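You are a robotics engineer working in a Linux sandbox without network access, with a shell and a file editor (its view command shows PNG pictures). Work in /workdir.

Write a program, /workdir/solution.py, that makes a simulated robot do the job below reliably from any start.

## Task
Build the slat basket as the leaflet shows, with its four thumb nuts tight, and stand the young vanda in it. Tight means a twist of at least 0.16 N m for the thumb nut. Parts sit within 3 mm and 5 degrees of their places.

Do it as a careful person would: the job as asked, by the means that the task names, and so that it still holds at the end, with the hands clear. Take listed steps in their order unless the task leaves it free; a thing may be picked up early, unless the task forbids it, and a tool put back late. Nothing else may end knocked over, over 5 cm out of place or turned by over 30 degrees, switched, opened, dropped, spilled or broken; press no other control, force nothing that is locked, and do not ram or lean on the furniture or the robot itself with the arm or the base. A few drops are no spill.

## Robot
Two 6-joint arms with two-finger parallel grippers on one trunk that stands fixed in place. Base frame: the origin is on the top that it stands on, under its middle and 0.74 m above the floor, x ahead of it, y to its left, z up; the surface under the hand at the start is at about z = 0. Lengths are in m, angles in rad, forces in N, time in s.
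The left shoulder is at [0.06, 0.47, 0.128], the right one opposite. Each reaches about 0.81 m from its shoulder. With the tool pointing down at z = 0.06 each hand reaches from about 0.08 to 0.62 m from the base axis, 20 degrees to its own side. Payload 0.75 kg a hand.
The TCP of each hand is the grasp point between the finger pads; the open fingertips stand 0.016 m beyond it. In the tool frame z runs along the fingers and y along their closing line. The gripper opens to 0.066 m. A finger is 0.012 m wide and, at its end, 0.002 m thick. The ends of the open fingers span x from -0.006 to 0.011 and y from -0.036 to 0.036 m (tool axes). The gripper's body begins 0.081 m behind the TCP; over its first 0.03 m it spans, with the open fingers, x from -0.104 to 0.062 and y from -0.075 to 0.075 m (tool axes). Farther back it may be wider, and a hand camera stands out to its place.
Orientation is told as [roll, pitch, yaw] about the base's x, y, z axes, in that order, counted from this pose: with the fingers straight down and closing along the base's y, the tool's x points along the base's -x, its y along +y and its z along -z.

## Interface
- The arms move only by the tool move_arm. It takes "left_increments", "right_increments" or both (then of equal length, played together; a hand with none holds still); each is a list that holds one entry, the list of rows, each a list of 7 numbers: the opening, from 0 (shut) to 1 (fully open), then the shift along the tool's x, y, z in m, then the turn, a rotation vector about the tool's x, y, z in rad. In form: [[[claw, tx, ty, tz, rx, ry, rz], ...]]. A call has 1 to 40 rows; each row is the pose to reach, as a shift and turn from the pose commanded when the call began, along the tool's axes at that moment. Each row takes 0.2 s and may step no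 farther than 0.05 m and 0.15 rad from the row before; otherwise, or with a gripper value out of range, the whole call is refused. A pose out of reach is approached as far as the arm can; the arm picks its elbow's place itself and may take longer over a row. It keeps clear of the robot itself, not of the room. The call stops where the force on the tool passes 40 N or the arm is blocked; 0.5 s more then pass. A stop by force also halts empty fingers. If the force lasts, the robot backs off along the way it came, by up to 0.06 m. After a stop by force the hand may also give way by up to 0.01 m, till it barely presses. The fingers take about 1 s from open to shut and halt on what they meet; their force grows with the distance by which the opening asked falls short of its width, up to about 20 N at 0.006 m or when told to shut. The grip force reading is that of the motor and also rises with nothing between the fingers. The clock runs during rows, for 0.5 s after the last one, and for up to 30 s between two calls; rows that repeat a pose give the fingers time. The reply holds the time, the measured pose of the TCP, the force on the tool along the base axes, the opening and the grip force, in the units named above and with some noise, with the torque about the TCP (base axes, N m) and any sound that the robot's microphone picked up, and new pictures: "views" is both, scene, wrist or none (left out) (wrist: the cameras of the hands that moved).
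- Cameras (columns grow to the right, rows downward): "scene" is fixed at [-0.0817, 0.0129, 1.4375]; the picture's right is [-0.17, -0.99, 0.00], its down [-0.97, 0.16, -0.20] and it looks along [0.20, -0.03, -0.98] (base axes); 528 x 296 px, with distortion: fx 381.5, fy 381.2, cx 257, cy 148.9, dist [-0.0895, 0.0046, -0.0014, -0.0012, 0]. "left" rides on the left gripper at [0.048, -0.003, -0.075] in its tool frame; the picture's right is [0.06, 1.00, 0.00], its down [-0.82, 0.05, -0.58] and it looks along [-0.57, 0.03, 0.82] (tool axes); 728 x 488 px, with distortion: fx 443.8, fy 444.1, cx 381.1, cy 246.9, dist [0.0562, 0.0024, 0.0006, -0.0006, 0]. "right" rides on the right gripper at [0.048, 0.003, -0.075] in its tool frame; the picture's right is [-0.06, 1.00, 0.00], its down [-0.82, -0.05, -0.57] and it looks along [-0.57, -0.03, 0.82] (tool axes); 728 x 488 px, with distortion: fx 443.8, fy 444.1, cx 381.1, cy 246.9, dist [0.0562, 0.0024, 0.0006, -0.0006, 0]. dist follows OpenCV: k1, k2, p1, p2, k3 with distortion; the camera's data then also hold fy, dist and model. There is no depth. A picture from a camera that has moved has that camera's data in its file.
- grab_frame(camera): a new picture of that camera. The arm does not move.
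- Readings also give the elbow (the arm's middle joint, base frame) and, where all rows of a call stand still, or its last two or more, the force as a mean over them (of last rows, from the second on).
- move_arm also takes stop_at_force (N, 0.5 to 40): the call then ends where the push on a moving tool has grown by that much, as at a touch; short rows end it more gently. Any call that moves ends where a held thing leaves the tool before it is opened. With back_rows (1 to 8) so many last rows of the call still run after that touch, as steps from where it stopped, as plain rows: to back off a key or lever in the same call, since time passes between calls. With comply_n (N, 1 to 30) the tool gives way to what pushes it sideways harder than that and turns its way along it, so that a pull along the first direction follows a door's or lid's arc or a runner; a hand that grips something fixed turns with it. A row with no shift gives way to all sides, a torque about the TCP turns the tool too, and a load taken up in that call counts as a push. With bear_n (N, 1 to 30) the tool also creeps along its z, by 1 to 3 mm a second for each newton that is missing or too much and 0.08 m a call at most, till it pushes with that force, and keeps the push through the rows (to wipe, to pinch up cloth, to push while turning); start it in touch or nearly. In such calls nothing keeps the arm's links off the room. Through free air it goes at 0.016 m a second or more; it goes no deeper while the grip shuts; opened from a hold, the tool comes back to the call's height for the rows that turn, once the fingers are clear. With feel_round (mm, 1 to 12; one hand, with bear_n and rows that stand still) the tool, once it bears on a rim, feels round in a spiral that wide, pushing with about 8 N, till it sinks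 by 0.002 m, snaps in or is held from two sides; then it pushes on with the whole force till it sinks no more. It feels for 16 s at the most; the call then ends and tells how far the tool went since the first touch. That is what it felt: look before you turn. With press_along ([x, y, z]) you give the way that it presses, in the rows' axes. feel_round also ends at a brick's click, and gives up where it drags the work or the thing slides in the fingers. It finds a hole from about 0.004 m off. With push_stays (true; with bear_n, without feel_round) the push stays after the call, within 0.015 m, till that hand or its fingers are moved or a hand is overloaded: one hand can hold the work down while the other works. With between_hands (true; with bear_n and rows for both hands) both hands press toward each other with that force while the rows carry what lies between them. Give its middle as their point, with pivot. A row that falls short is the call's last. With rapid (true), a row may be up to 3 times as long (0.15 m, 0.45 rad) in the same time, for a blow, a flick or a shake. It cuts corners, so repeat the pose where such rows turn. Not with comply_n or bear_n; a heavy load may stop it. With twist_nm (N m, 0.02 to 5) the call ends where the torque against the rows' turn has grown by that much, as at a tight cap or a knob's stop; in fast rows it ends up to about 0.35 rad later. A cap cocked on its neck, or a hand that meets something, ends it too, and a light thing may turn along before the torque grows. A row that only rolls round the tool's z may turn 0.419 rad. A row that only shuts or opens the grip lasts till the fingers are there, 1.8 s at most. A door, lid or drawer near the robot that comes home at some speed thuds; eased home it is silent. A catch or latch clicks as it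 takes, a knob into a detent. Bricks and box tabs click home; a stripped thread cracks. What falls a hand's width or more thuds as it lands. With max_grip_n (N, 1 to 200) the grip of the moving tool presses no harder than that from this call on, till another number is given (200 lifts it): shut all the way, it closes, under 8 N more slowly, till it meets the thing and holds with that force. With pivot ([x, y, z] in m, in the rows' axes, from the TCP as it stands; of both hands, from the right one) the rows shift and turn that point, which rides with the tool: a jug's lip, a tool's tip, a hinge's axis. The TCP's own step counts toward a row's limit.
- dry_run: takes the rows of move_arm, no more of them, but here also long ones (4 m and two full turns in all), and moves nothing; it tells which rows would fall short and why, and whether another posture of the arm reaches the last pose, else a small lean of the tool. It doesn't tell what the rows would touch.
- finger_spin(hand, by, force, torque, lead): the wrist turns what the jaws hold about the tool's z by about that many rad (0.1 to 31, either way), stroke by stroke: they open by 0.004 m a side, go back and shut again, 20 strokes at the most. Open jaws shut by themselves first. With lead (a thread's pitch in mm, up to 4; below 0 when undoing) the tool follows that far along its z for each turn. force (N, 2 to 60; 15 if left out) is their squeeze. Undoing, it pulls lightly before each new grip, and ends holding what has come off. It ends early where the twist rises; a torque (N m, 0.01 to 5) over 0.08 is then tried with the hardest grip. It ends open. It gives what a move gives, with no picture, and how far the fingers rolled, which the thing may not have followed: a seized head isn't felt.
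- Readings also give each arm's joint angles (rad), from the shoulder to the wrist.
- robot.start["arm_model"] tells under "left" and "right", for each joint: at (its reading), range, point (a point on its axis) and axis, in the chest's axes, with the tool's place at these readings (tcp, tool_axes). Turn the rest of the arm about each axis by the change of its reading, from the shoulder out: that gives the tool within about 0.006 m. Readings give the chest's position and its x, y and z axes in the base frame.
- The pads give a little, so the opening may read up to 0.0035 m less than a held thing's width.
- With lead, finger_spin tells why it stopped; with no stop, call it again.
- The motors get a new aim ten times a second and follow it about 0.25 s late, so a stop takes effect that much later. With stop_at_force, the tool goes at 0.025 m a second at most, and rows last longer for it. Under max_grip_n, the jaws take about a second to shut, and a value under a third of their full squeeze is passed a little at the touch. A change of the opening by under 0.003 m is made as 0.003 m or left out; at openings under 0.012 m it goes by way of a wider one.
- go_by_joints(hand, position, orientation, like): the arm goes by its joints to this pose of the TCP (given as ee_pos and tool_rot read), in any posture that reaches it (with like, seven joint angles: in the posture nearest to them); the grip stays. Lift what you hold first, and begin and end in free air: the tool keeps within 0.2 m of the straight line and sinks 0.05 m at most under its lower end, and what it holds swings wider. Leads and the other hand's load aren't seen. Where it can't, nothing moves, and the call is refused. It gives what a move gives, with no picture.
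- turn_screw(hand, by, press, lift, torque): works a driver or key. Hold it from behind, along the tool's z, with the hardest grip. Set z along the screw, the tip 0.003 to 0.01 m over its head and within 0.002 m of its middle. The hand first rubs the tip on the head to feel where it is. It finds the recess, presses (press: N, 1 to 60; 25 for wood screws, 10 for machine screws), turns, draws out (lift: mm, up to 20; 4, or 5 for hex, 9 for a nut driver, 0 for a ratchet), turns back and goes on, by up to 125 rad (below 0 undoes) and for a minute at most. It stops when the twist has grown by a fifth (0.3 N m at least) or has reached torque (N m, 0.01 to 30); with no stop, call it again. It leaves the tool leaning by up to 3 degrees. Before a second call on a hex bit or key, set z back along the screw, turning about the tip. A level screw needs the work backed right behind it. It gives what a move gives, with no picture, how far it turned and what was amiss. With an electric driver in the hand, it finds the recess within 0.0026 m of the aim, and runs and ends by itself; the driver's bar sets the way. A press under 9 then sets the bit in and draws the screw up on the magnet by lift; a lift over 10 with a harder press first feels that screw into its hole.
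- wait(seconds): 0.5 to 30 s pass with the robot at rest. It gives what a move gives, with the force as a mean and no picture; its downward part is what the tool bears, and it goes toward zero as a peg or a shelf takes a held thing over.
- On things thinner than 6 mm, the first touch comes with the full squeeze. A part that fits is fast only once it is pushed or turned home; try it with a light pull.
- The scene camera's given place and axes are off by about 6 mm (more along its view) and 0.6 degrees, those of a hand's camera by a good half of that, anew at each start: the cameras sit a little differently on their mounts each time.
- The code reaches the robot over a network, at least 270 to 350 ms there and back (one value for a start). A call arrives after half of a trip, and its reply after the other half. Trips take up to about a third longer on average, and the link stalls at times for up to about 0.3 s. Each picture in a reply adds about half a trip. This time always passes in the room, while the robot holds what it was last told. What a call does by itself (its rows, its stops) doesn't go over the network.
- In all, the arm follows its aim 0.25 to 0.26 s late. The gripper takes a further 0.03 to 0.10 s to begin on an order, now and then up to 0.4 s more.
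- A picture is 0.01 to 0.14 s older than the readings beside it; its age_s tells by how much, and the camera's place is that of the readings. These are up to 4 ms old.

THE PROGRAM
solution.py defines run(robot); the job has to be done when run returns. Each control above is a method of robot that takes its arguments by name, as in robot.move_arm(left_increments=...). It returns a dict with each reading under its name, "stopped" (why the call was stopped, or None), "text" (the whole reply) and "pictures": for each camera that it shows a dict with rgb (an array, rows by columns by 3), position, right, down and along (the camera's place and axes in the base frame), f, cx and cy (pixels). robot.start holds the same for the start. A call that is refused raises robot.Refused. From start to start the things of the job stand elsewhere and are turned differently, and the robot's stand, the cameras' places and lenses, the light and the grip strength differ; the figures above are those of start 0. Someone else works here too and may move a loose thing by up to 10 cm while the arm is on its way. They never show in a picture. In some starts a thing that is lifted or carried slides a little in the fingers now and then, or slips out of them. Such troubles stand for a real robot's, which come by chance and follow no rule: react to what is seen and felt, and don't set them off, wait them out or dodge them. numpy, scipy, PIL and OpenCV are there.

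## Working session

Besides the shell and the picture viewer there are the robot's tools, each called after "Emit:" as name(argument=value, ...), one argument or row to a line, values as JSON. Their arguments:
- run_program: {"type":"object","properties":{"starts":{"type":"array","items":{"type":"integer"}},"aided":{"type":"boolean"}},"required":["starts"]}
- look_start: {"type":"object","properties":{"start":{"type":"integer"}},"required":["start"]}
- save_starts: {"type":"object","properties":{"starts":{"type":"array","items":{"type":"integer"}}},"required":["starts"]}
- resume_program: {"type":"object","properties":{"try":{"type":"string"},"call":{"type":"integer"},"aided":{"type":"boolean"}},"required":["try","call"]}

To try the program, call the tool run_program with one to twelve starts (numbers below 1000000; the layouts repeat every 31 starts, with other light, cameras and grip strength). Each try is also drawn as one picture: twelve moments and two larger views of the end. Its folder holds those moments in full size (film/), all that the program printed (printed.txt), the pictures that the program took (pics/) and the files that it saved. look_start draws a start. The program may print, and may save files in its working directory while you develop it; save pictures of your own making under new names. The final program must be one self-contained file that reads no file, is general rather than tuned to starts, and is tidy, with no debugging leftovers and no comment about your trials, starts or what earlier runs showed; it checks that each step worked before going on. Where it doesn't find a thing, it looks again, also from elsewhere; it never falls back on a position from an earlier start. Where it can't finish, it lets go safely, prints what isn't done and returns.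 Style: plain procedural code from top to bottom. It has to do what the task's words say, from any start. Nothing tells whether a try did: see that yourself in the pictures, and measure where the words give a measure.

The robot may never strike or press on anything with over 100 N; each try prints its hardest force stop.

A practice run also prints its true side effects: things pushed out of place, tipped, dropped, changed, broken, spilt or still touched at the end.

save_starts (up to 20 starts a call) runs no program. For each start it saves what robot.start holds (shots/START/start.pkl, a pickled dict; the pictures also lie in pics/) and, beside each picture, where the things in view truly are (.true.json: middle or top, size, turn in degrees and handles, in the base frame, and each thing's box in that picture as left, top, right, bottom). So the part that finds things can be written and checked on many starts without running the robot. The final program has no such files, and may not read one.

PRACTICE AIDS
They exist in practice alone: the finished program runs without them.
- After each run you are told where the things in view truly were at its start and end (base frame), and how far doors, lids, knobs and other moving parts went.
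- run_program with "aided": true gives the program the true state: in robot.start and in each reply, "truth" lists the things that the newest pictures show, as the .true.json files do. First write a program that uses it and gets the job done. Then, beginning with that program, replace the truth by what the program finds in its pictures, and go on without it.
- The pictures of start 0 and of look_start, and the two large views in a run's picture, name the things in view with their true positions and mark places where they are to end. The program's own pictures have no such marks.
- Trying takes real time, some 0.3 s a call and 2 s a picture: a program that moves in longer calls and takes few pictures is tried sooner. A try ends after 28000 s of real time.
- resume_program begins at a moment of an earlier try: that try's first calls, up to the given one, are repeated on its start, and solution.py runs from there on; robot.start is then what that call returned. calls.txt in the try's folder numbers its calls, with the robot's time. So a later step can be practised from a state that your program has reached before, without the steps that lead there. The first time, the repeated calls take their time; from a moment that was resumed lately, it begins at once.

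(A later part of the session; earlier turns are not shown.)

```bash
cd /workdir; ls dev tmp | head -150; wc -l dev/m_*.py; df -h . | tail -1
```

```text
dev:
__pycache__
build.py
built.py
dbg.py
ds.py
edge.py
ex.py
exp.py
geo.py
kin.py
lab.py
ls.py
m_edge.py
m_est.py
m_find.py
m_job.py
m_kin.py
m_look.py
m_move.py
m_nut.py
m_part.py
m_plan.py
m_rods.py
m_shape.py
rec.py
replay.py
sheet.py
tu.py

tmp:
F.npy
Ts.pkl
a.png
b.png
ba.py
c.png
cal0.pkl
cal12.pkl
cal13.pkl
cal2.pkl
cal3.pkl
cal4.pkl
cal5.pkl
cal7.pkl
cal8.pkl
cal9.pkl
d.png
dev_020
dev_022
dev_026
dev_c5a
e.png
e1.py
e2.py
e3.py
e4.py
e5.py
ed.py
expsol.py
fing.py
fing2.py
fr.py
job0.pkl
job12.pkl
job13.pkl
job2.pkl
job3.pkl
job4.pkl
job5.pkl
job7.pkl
job8.pkl
job9.pkl
k.py
k2.py
k3.py
labsol.py
lay.py
m1.txt
m2.txt
ma.txt
mb.txt
mock.py
mock2.py
mon.txt
ns.pkl
o1
o2
plot.py
r1.txt
r2.txt
self.pkl
st.py
t.py
t1.py
t10.py
t11.py
t12.py
t2.py
t20.py
t21.py
t22.py
t23.py
t24.py
t3.py
t30.py
t31.py
t32.py
t33.py
t34.py
t35.py
t36.py
t37.py
t38.py
t39.py
t4.py
t40.py
t41.py
t42.py
t43.py
t44.py
t5.py
t6.py
t7.py
t8.py
t9.py
top.txt
vanda.pkl
vtruth.pkl
   167 dev/m_edge.py
   169 dev/m_est.py
   355 dev/m_find.py
   136 dev/m_job.py
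   126 dev/m_kin.py
   211 dev/m_look.py
   154 dev/m_move.py
   272 dev/m_nut.py
   303 dev/m_part.py
   159 dev/m_plan.py
   149 dev/m_rods.py
    57 dev/m_shape.py
  2258 total
/dev/vda        252G   20G   62G  25% /
```

```bash
cd /workdir; cat dev/m_nut.py dev/m_job.py
```

```text
from m_rods import *

# ---------------------------------------------------------------- bringing the basket within reach of upright hands

STACK_TOP = 7 * SLAT_TALL - .0005
NUT_SEATS = [shift(x, y, STACK_TOP + STRAP_TALL) for x, y in CORNERS[::-1]]


def handy_shift(job):
    """The short slide of the basket that best lets an upright hand reach each rod."""
    x, y = (a.ravel() for a in np.mgrid[-.04:.041:.005, -.04:.041:.005])
    slides = shift(x, y)[np.hypot(x, y) < .042]
    bases = slides @ pose_of(job, job.base)
    tools = bases[:, None, None] @ shift(z=.026) @ np.array([both_ways(seat) for seat in NUT_SEATS]) @ grips_for('nut')[0]
    room = np.max([joint_room(joints_for(job, side, tools)).max(2) for side in SIDES], 0).min(1)
    others, own = room_balls(job, [job.base]), BALLS['base'][::2]
    gap = np.array([(norm(carry(T, own[:, :3])[:, None] - others[:, :3]) - others[:, 3]).min() for T in bases])
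    length = norm(slides[:, :2, 3])
    return slides[np.argmax(np.where((gap > .016) | (length < .001), np.minimum(room, .22) - 2 * length - .03 * (length > .001), -9))]


def slide_basket(job):
    """Draws the basket along by one of its top slats, if a rod is out of reach."""
    slide, (grips, extra), plans = handy_shift(job), grips_for('pale'), []
    log('slide', slide[:2, 3] * 1000)  #D
    if norm(slide[:2, 3]) < .001:
        return True
    for arm in job.arms.values():
        for way in np.vstack([both_ways(seat) for _, seat in job.placed[-2:]]):
            poses = pose_of(job, job.base) @ way @ grips
            cost = strain(job, arm, poses, (0, HOVER), .029) + strain(job, arm, slide @ poses, (0, HOVER), .029, [job.base]) + extra
            plans.append((cost.min(), arm, way @ grips[np.argmin(cost)]))
    cost, arm, grip = min(plans, key=lambda plan: plan[0])
    if not np.isfinite(cost) or not check_basket(job, arm):
        return False
    if not travel(job, arm, joints_for(job, arm.side, shift(z=HOVER) @ pose_of(job, job.base) @ grip), opening=.029):
        return False
    if lower_to(job, arm, pose_of(job, job.base) @ grip):
        set_opening(job, arm, 0.)
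        before = tool_pose(job, arm)
        if arm.width > .012:
            straight(job, arm, slide @ before, .004, free=False)
            put_thing(job, job.base, shift(*(tool_pose(job, arm) - before)[:2, 3]) @ pose_of(job, job.base), .002)
    set_opening(job, arm, OPENING['pale'])
    straight(job, arm, shift(z=HOVER) @ tool_pose(job, arm), .02)
    return check_basket(job, arm)


# ---------------------------------------------------------------- holding the basket still with the other hand

PRESS_SPOTS = np.array([(x, y, STACK_TOP - SLAT_TALL) for x in (-PITCH, PITCH) for y in (-.025, 0, .025)]
                       + [(x, y, STACK_TOP + STRAP_TALL) for x in (-.041, .041) for y in (-PITCH, PITCH)])
SHUT_TIP = np.array([[x, y, FINGERTIP] for x in (-.0014, .0085) for y in (-.002, .002)])
STIFFNESS = np.array([180, 180, 180, 40, 40, 10])


def plan_press(job, arm, turner, seat):
    """A pose in the base's frame with the shut fingertips on the basket, far from the nut and clear of the hand that turns it."""
    count, base = 8000, pose_of(job, job.base)
    spots = np.vstack([PRESS_SPOTS] + [place[:3, 3] + [0, 0, NUT_TALL] for kind, place in job.placed if kind == 'nut'])
    lever = norm(spots[:, :2] - seat[:2, 3])
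    spot = job.dice.choice(np.flatnonzero(lever > .085), count)
    poses = hand_pose(0., 0., 0., *job.dice.uniform([-np.pi, -1, -.9], [np.pi, 1, .9], (count, 3)).T)
    tips = carry(poses, SHUT_TIP)
    poses[:, :3, 3] = spots[spot] - tips[np.arange(count), tips[..., 2].argmin(1)]
    swept = np.vstack([arm_balls(job, Record(side=turner.side, q=turner.q + [0, 0, 0, 0, 0, roll])) for roll in (-STROKE, 0, STROKE)])
    cost = strain(job, arm, base @ poses, (.006, .03), 0., more_balls=swept) + 2 * np.arccos(-poses[:, 2, 2]) - 10 * lever[spot]
    able = np.isfinite(cost)
    if not able.any():
        return None
    gap = clearance(job, arm.side, joints_for(job, arm.side, base @ poses[able]), hand_solids(0.), swept)
    cost[able] += 100 * np.maximum(.035 - gap, 0)
    k = np.argmin(cost)  #D
    log('press plan', arm.side, cost[k], able.sum(), 'spot', spots[spot[k]] * 1000, 'axis', poses[k, :3, 2], 'gap', gap[np.argmin(cost[able])] * 1000)  #D
    return poses[np.argmin(cost)]


def press_basket(job, arm, spot, force):
    """Sets the shut fingertips on the basket and bears straight down."""
    T = pose_of(job, job.base) @ spot
    if not travel(job, arm, joints_for(job, arm.side, shift(z=.03) @ T), opening=.0001) or not lower_to(job, arm, shift(z=-.001) @ T):
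        return False
    tip = shift(z=FINGERTIP)
    lever = np.array([(forward(arm.side, arm.q + d) @ tip - forward(arm.side, arm.q) @ tip)[2, 3] for d in np.eye(6) * 1e-4]) * 1e4
    before, f0, c0 = arm.q, arm.force, arm.command  #D
    nudge(job, arm, -force * lever / STIFFNESS, 4)
    log('pressed', 'lever', lever * 1000, 'cmd', (arm.command - c0) * 1000, 'got', (arm.q - before) * 1000, 'F', f0, arm.force, 'tip', (forward(arm.side, arm.q) @ tip - forward(arm.side, before) @ tip)[:3, 3] * 1000)  #D
    return True


# ---------------------------------------------------------------- screwing a nut on

NUT_OPEN, NUT_SHUT = .029, .013
TIGHT_TWIST = .19      # the least 0.16 N m and a margin
TWIST_PER_RAD = .35    # how fast the twist grows once the nut bears on the strap


def roll(job, arm, q6, views='none'):
    """Works the fingers, then turns the last joint alone to q6."""
    change = q6 - arm.command[5]
    commands = [arm.command + [0, 0, 0, 0, 0, change * share] for share in np.linspace(0, 1, int(abs(change) / .416) + 2)]
    return not play_rows(job, arm, commands, views=views)


def three_strokes(job, arm):
    """Shuts and turns, opens and turns back, and ends shut at the end of the third stroke."""
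    forth = 2 * STROKE * np.array([0, .25, .5, .75, 1, 1])
    turned, arm.opening = np.tile(np.r_[forth, forth[-1] - forth], 3)[:-7], NUT_SHUT
    return not play_rows(job, arm, [arm.command + [0, 0, 0, 0, 0, angle] for angle in turned], 3 * (6 * [NUT_SHUT] + 6 * [NUT_OPEN]), views='none')


def twist_felt(arm):
    """The twist on the last joint, from the motor's torque and from how far the joint lags."""
    return (arm.moment[2] + .9 * STIFFNESS[5] * (arm.command[5] - arm.q[5])) / 2


def centre_on_nut(job, arm, slack):
    """Trims the wrist and the shoulder till the nut in the latest picture is between the open fingers; gives its place, None if it isn't seen."""
    for _ in range(6):
        mount, tool = camera_mount(arm.side, job.mean[ARM_SLOT[arm.side]]), tool_pose(job, arm)
        start = inverse(tool @ mount) @ shift(*carry(tool, NUT_IN_HAND[None])[0])
        fit = search_fit(arm.view, NUT, start, body_spread(.003, .003, .003, .004, .004, .004), 14, .8)
        if not fit or fit.support < .6:
            picture('nonut', arm.view.rgb)  #D
            log('NO NUT', fit and fit.support)  #D
            return None
        miss = (mount @ fit.T)[:3, 3] - NUT_IN_HAND
        log('  centre', miss * 1000, fit.support, 'nut', (inverse(pose_of(job, job.base)) @ tool @ mount @ fit.T)[:3, 3] * 1000)  #D
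        off = np.abs(miss - [0, 0, .0006]) / [slack, .003, .0018]
        joints = [3, 4] * int(off[:2].max() > 1) + [1] * int(off[2] > 1)
        if joints:
            J = np.array([carry(inverse(forward(arm.side, arm.q)) @ forward(arm.side, arm.q + d), NUT_IN_HAND[None])[0] - NUT_IN_HAND for d in np.eye(6) * 1e-4]) * 1e4
            change = np.zeros(6)
            change[joints] = np.linalg.lstsq(J[joints].T, miss * np.where(off > 1, .7, .2), rcond=None)[0]
            nudge(job, arm, change)
        if off.max() < 1.7:
            break
        take_picture(job, arm)
    return (tool @ mount @ fit.T)[:3, 3]


def felt_stroke(job, arm, end, friction, most):
    """One stroke, in ever shorter steps as the twist grows; gives the twists felt and whether three steps in a row met the full twist."""
    arm.opening, felt = NUT_SHUT, []
    while arm.command[5] < end - .03:
        step = STROKE if most < .055 else max(.07, (TIGHT_TWIST - .04 - most) / TWIST_PER_RAD)
        if not roll(job, arm, min(arm.command[5] + step, end)) or arm.width < NUT_SHUT + .005:
            log('OFF NUT', arm.width * 1000)  #D
            break
        felt.append(twist_felt(arm) - friction)
        most = max(most, felt[-1])
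        if len(felt) > 2 and min(felt[-3:]) > TIGHT_TWIST - .035 and np.mean(felt[-3:]) > TIGHT_TWIST:
            return felt, True
    return felt, False


def run_down(job, arm, middle, seat, trail):
    """Spins the nut down and tight, noting its places in trail. Where the fingers slip round it first, two slips at the full twist will do."""
    frictions, most, slips = [.06], 0., 0
    for _ in range(36):
        arm.opening = NUT_OPEN
        place = centre_on_nut(job, arm, .002 if len(frictions) < 9 else .0013) if roll(job, arm, middle - STROKE, 'wrist') else None
        if place is None:
            return False
        trail.append(place)
        if len(frictions) < 9 and place[2] > seat[2, 3] + .0012 and frictions[-1] < np.median(frictions) + .08:
            three_strokes(job, arm)
            frictions.append(twist_felt(arm))
            log('strokes', frictions[-1] * 100, 'w', arm.width * 1000, 'F', other_arm(job, arm).force)  #D
            continue
        frictions += [np.median(frictions)] * (9 - len(frictions))
        felt, tight = felt_stroke(job, arm, middle + STROKE, np.median(frictions), most)
        log('stroke', tight, np.median(frictions) * 100, np.array(felt) * 100, 'w', arm.width * 1000, 'F', other_arm(job, arm).force)  #D
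        most = max(felt, default=0.)
        slips += sum(twist > TIGHT_TWIST - .025 for twist in felt) > 1
        if tight or slips > 1:
            return True
    return False


def follow_basket(job, before, after):
    """Moves the basket's known pose as two of its points have moved."""
    (x0, y0, _), (x1, y1, _) = before[1] - before[0], after[1] - after[0]
    move = shift(*np.mean(after, 0)[:2]) @ turn(2, np.arctan2(y1, x1) - np.arctan2(y0, x0)) @ shift(*-np.mean(before, 0)[:2])
    log('basket followed', (move @ pose_of(job, job.base) - pose_of(job, job.base))[:2, 3] * 1000, np.degrees(yaw_of(move)))  #D
    put_thing(job, job.base, move @ pose_of(job, job.base), .002)


def tighten(job, arm, seat, force):
    """Turns the nut between the fingers tight while the other hand holds the basket; both hands then rise."""
    holder, middle, tight, trail = other_arm(job, arm), arm.q[5], False, []
    for _ in range(4):
        spot = plan_press(job, holder, arm, seat)
        pressing = spot is not None and press_basket(job, holder, spot, force)
        if pressing:
            tip = tool_pose(job, holder) @ [0, 0, FINGERTIP, 1]
            tight = run_down(job, arm, middle, seat, trail)
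            arm.opening = NUT_OPEN
            roll(job, arm, middle)
            if trail:
                follow_basket(job, [tip[:3], trail[0]], [(tool_pose(job, holder) @ [0, 0, FINGERTIP, 1])[:3], trail[-1]])
        if tool_pose(job, holder)[2, 3] < ABOVE_ALL:
            relax(job, holder)
            straight(job, holder, shift(z=.04) @ tool_pose(job, holder), .008, free=False)
        if pressing:
            break
    set_opening(job, arm, NUT_OPEN)
    straight(job, arm, shift(z=.03) @ tool_pose(job, arm))
    base_may_have_moved(job, .002)
    return tight


def set_nut(job, plan):
    """Screws the held nut on, and goes back to it as long as it is on its rod and not tight."""
    arm, seat = plan.arm, plan.seat
    if not engage(job, arm, seat, .007):
        return False
    relax(job, arm)
    job.last_place['nut'], arm.load = tool_pose(job, arm)[:2, 3], None
    for force in (10., 12., 14.):
        tight = tighten(job, arm, seat, force)
        T = find_on_rods(job, arm, 'nut', seat)
        log('NUT', tight, T is not None and (T - seat)[:3, 3] * 1000)  #D
        if tight and (T is None or on_seat('nut', T, seat)):
            return True
        if T is None:
            return False
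        grip = pose_of(job, job.base) @ shift(z=max(T[2, 3] - seat[2, 3], .002)) @ seat @ plan.grip
        if not travel(job, arm, joints_for(job, arm.side, shift(z=.024) @ grip), opening=NUT_OPEN + .004) or not lower_to(job, arm, grip):
            break
    job.stuck = True
    return False


# ---------------------------------------------------------------- standing the vanda in the basket

def stand_vanda(job, arm, seat):
    """Stands the held vanda on the basket's floor and measures it there; gives its entry and the grip that it was let go with."""
    lower_to(job, arm, shift(z=-.001) @ pose_of(job, job.base) @ seat @ inverse(arm.load.pose))
    q = arm.q
    let_go(job, arm)
    vanda = add_thing(job, 'vanda', pose_of(job, job.base) @ seat, stray=True)
    T = gauge_vanda(job, pose_of(job, vanda))
    if T is None:
        drop_thing(job, vanda)
        return None, None
    put_thing(job, vanda, T)
    return vanda, inverse(T) @ true_pose(job, arm.side, q)


def set_vanda(job, plan):
    """Lowers the held vanda between the hoops, and takes it up again as it was let go till it stands in the middle."""
    arm = plan.arm
    T = pose_of(job, job.base) @ plan.seat @ inverse(arm.load.pose)
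    if not travel(job, arm, joints_for(job, arm.side, shift(z=.095) @ T)) or not straight(job, arm, shift(z=HOVER) @ T):
        return False
    while still_held(job, arm):
        seat = min(both_ways(plan.seat), key=lambda way: abs(yaw_of(inverse(pose_of(job, job.base) @ way) @ tool_pose(job, arm) @ arm.load.pose)))
        vanda, grip = stand_vanda(job, arm, seat)
        if vanda is None:
            break
        miss = inverse(pose_of(job, job.base) @ seat) @ pose_of(job, vanda)
        log('VANDA', miss[:2, 3] * 1000, np.degrees(wrap(yaw_of(miss), np.pi)))  #D
        job.vanda_tries += 1
        if miss[2, 2] < .99:
            break
        if max(norm(miss[:2, 3]) / .003, abs(wrap(yaw_of(miss), np.pi)) / np.radians(5)) < .55 + .03 * job.vanda_tries:
            drop_thing(job, vanda)
            return True
        if job.vanda_tries > 9 or not take(job, Record(arm=arm, thing=vanda, end=np.eye(4), grip=grip, rest=np.eye(4))):
            break
    return False
from m_nut import *

# ---------------------------------------------------------------- the job

LAYERS = ('dark', 'pale', 'pale', 'dark', 'pale', 'pale', 'strap')


def layer_seats(layer):
    """The two seats of a layer in the base's frame; the layers cross each other."""
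    return [turn(2, np.pi / 2 * (layer % 2 == 0 and LAYERS[layer] != 'strap')) @ shift(0, y, min(SLAT_TALL * (layer + 1), STACK_TOP)) for y in (-PITCH, PITCH)]


STEPS = ([(kind, seat) for layer, kind in enumerate(LAYERS) for seat in layer_seats(layer)] + [('nut', seat) for seat in NUT_SEATS]
         + [('vanda', shift(z=FLOOR_TOP))])
SETTERS = {'pale': set_bar, 'dark': set_bar, 'strap': set_bar, 'nut': set_nut, 'vanda': set_vanda}


def begin(robot):
    job = Record(robot=robot, arms={side: new_arm(side) for side in SIDES}, things=[], placed=[], grey={}, last_place={},
                 surveyed=False, base_known=True, stuck=False, vanda_tries=0, dice=np.random.default_rng(1))
    job.names = 0  #D
    job.mean, job.cover = new_belief()
    take_readings(job, robot.start)
    for arm in job.arms.values():
        arm.command = arm.q + arm.sag
        follow(job, arm, [arm.q + [0, -.17, 0, 0, .17, 0], park_joints(arm.side) + [0, -.03, 0, 0, .03, 0]], free=False, look=True)
        fix_command(job, arm, park_joints(arm.side))
        arm.parked = True
    job.open_view = {side: arm.view for side, arm in job.arms.items()}
    return job


def last_seat(thing):
    return [seat for kind, seat in STEPS if kind == thing.kind][-1]


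def within_reach(job, thing, skip, gap):
    return any(np.isfinite(taking_costs(job, arm, pose_of(job, thing), thing.kind, moving_grips(job, thing)[0], skip, gap)).any() for arm in job.arms.values())


def make_way(job, things):
    """Moves off a part that keeps the hands from one of the things; false if there is none."""
    for thing in things:
        for other in sorted(job.things, key=lambda other: other.kind != 'vanda'):
            if not among(other, [thing, job.base]) and not within_reach(job, thing, [thing], .002) and within_reach(job, thing, [thing, other], .002):
                if move_part(job, [other], last_seat(other), job, [thing, job.base]):
                    return True
    return False


def fetch(job, kind, seat):
    """Gets a part of this kind into a hand that can bring it to its seat; gives the plan for that."""
    dead_ends = 0
    for _ in range(12):
        if not all([put_aside(job, arm) for arm in job.arms.values()]):
            return None
        if kind in missing(job):
            search(job, kind)
        plan, things = plan_part(job, kind, seat), [thing for thing in job.things if thing.kind == kind]
        if plan:
            log('PLAN', kind, len(job.placed), plan.arm.side, plan.thing.name, plan.cost, 'grip', plan.grip[:3, 3] * 1000, 'axis', plan.grip[:3, 2] * 100, 'drop', plan.drop * 1000)  #D
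            if take(job, plan):
                return plan
        elif not move_part(job, things, seat, job) and not make_way(job, things):
            dead_ends += 1
            if dead_ends > 2:
                break
            for thing in things:
                drop_thing(job, thing)
    return None


def clear_corners(job):
    """Moves the parts that the growing basket would shut in to free places."""
    later = Record(**{**vars(job), 'placed': STEPS[:12]})
    for thing in loose_parts(job):
        grips, extra = grips_for(thing.kind, False)
        costs = [taking_costs(later, arm, pose_of(job, thing), thing.kind, grips, loose_parts(job), .006) + extra for arm in job.arms.values()]
        if among(thing, job.things) and not thing.tries and np.min(costs) > 7 and all([put_aside(job, arm) for arm in job.arms.values()]):
            log('cornered', thing.kind, thing.name, pose_of(job, thing)[:2, 3] * 1000)  #D
            move_part(job, [thing], last_seat(thing), later)
            later.things = job.things


def next_step(job):
    """Of the lowest open seats, one that a part can be brought to directly."""
    steps = [(kind, seat) for kind, seat in STEPS if not any(np.allclose(seat, done) for _, done in job.placed)]
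    level = [step for step in steps if step[1][2, 3] == steps[0][1][2, 3]]
    return next((step for step in level if len(level) > 1 and plan_part(job, *step)), level[0])


def set_part(job, kind, seat):
    if kind == 'vanda':
        for thing in [thing for thing in job.things if thing.kind == kind]:
            T = gauge_vanda(job, pose_of(job, thing))
            drop_thing(job, thing) if T is None else put_thing(job, thing, T)
    for _ in range(7):
        if not all([put_aside(job, arm) for arm in job.arms.values()]):
            break
        if not job.base_known and not any(check_basket(job, arm) for arm in sorted(job.arms.values(), key=lambda arm: arm.parked)):
            break
        plan = fetch(job, kind, seat)
        if plan and SETTERS[kind](job, plan):
            job.placed.append((kind, seat))
            return True
        if plan is None or job.stuck:
            break
    return False


def build(job):
    while len(job.placed) < len(STEPS):
        checkpoint(job, f'p{len(job.placed)}')  #D
        if len(job.placed) >= STOP[0]:  #D
            return  #D
        if len(job.placed) in (0, 2, 4, 6):
            clear_corners(job)
        if len(job.placed) == 12:
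            slide_basket(job)
        if not set_part(job, *next_step(job)):
            print('Not done: part', len(job.placed) + 1)
            return
    checkpoint(job, f'p{len(job.placed)}')  #D


STOP = [99]  #D


def run(robot):
    job = begin(robot)
    if meet_base(job):
        survey(job)
        build(job)
    for arm in job.arms.values():
        put_aside(job, arm)
        park(job, arm)
```

```bash
cd /workdir; cat dev/m_move.py
```

```text
from m_plan import *

# ---------------------------------------------------------------- moving an arm

START_SAG = np.array([0., -.012, -.008, 0., 0., 0.])
START_PLAY = np.array([.0025, .012, .009, .003, .004, .004])


def new_arm(side):
    return Record(side=side, q=None, command=None, edge=np.zeros(6), sag=START_SAG.copy(), play=START_PLAY.copy(),
                  opening=FULL_OPEN, width=FULL_OPEN, load=None, parked=False, view=None, barred=[])


def take_readings(job, reply):
    for arm in job.arms.values():
        arm.q = solve_joints(arm.side, read_pose(reply, arm.side))
        arm.width, arm.angles = reply[arm.side + '_grip_width'], list(reply[arm.side + '_joint angles'])
        arm.force, arm.moment = np.array(reply[arm.side + '_force']), np.array(reply[arm.side + '_moment'])
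        if arm.side in reply.get('pictures', {}):
            arm.view = hand_view(job, reply, arm.side)
    return reply


def send_rows(job, arm, commands, openings=None, **options):
    """Sends joint commands, one for each row, as increments of the tool; tells why the call ended early, if it did."""
    origin = inverse(forward(arm.side, arm.command))
    openings = openings or [arm.opening] * len(commands)
    rows = [[opening / FULL_OPEN, *map(float, pose_twist(origin @ T))] for opening, T in zip(openings, forward(arm.side, np.array(commands)))]
    arm.command, arm.parked = commands[-1], False
    try:
        reply = take_readings(job, job.robot.move_arm(**options, **{arm.side + '_increments': [rows]}))
    except job.robot.Refused as refusal:
        return str(refusal)
    if 'out of reach' in reply['text']:
        arm.barred.append(arm.q)
        return 'out of reach'
    return reply['stopped']


def play_rows(job, arm, commands, openings=None, **options):
    stopped = send_rows(job, arm, commands, openings, **options)
    if stopped:
        log('STOPPED', stopped, 'M', arm.moment * 100, 'lead', (arm.command - arm.q) * 1000, own_room(arm.command), [l for l in job.robot.last['text'].split('\n') if 'sound' in l or 'heard' in l or 'out of' in l])  #D
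        fix_command(job, arm, arm.q)
    return stopped


def fix_command(job, arm, q):
    """A short move by joints makes the commanded pose known exactly; where it is refused, the hand first rises and unfolds a little."""
    for _ in range(5):
        arm.command, arm.edge = q + arm.sag, np.zeros(6)
        T = forward(arm.side, arm.command)
        rpy = Rotation.from_matrix((T @ DOWN)[:3, :3]).as_euler('xyz')
        try:
            take_readings(job, job.robot.go_by_joints(hand=arm.side, position=T[:3, 3].tolist(), orientation=rpy.tolist(), like=arm.angles))
            return
        except job.robot.Refused:
            log('FIX REFUSED')  #D
            send_rows(job, arm, [arm.command + [0, -.015, -.03, 0, .045, 0]] * 2, views='none')
            q = arm.q


def spaced(side, path, step):
    """Resamples a joint path into rows no longer than step, easing in and out."""
    fine = np.vstack([np.linspace(a, b, 12, endpoint=False) for a, b in zip(path, path[1:])] + [path[-1]])
    T = forward(side, fine)
    spin = Rotation.from_matrix((inverse(T[:-1]) @ T[1:])[:, :3, :3]).magnitude()
    length = np.r_[0, np.cumsum(np.maximum(norm(np.diff(T[:, :3, 3], axis=0)) / step, spin / min(.105, 4 * step)) + 1e-9)]
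    count = int(length[-1] + 1.9) if length[-1] > .5 else 1
    pace = np.ones(count)
    pace[[0, -1]] = .5
    marks = np.cumsum(pace) / pace.sum() * length[-1]
    return np.stack([np.interp(marks, length, fine[:, j]) for j in range(6)], 1)


def follow(job, arm, path, step=.032, look=False, free=True, **options):
    """Takes the arm's readings along a joint path, leading each joint by its friction."""
    rows = spaced(arm.side, np.vstack([arm.q, path]), step)
    parts = np.array_split(rows, (len(rows) + 33) // 34)
    for part in parts:
        last = part is parts[-1]
        commands, before, begin = [], arm.q, arm.q
        for q in part:
            arm.edge = np.clip(arm.edge + (q - before) / .0006, -1, 1)
            commands.append(q + arm.sag + arm.edge * arm.play)
            before = q
        commands = [(arm.command + commands[0]) / 2] * int(np.abs(commands[0] - arm.command).sum() > .14) + commands
        if play_rows(job, arm, commands + commands[-1:] * (last + (last and look)), views='wrist' if look and last else 'none', **options):
            return False
        if norm((forward(arm.side, arm.q) - forward(arm.side, part[-1]))[:3, 3]) > .03:
            log('SHORT', (arm.q - part[-1]) * 1000, part[-1], arm.force)  #D
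            arm.barred.append(part[-1])
            fix_command(job, arm, arm.q)
            return False
        if free and last:
            miss = np.clip(part[-1] - arm.q, -.02, .02) * (np.abs(arm.edge) == 1)
            arm.sag += .5 * miss
            arm.play = np.clip(arm.play + .12 * miss * arm.edge * (np.abs(part[-1] - begin) > .004), .5 * START_PLAY, 2 * START_PLAY)
    return True


def nudge(job, arm, change, rows=1, **options):
    """Changes only some joints; the commands of the others stay as they are."""
    edge = np.where(change == 0, arm.edge, np.sign(change))
    taken_up = arm.command + (edge - arm.edge) * arm.play
    commands, arm.edge = list(np.linspace(taken_up, taken_up + change, rows + 1)[1:]), edge
    return not play_rows(job, arm, commands + commands[-1:], views='none', **options)


def set_opening(job, arm, opening):
    arm.opening = opening
    if play_rows(job, arm, [arm.command] * 2, views='none'):
        play_rows(job, arm, [arm.command] * 2, views='none')


def relax(job, arm):
    """Takes the command back to where the arm is, so that it no longer bears on what it touches."""
    arm.edge = np.zeros(6)
    play_rows(job, arm, list(np.linspace(arm.command, arm.q + arm.sag, 4)[1:]), views='none')


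def take_picture(job, arm):
    play_rows(job, arm, [arm.command], views='wrist')


def tool_pose(job, arm):
    return true_pose(job, arm.side, arm.q)


def straight(job, arm, T, step=.012, **options):
    """Moves the tool along a straight line to the true pose T."""
    now = tool_pose(job, arm)
    spin = pose_twist(inverse(now) @ T)[3:]
    poses = np.array([shift(*(s * (T - now)[:3, 3])) @ now @ twist_pose(np.r_[0, 0, 0, s * spin]) for s in np.linspace(0, 1, 7)[1:]])
    path = joints_for(job, arm.side, poses)
    path = path[np.isfinite(path).all(1)]
    return len(path) > 0 and follow(job, arm, path, step, **options)


def travel(job, arm, goal, look=False, floor=0., opening=None):
    arm.opening = opening or arm.opening
    path = route(job, arm, goal, floor)
    if path is None:  #D
        log('NO ROUTE', arm.side, goal)  #D
    return path is not None and follow(job, arm, path, look=look)


def park(job, arm):
    for _ in range(3):
        arm.parked = arm.parked or travel(job, arm, park_joints(arm.side), floor=ABOVE_ALL * (not job.surveyed))


def park_joints(side):
    return solve_joints(side, hand_pose(.3, .36 if side == 'left' else -.36, .33, 0, -.2))
```

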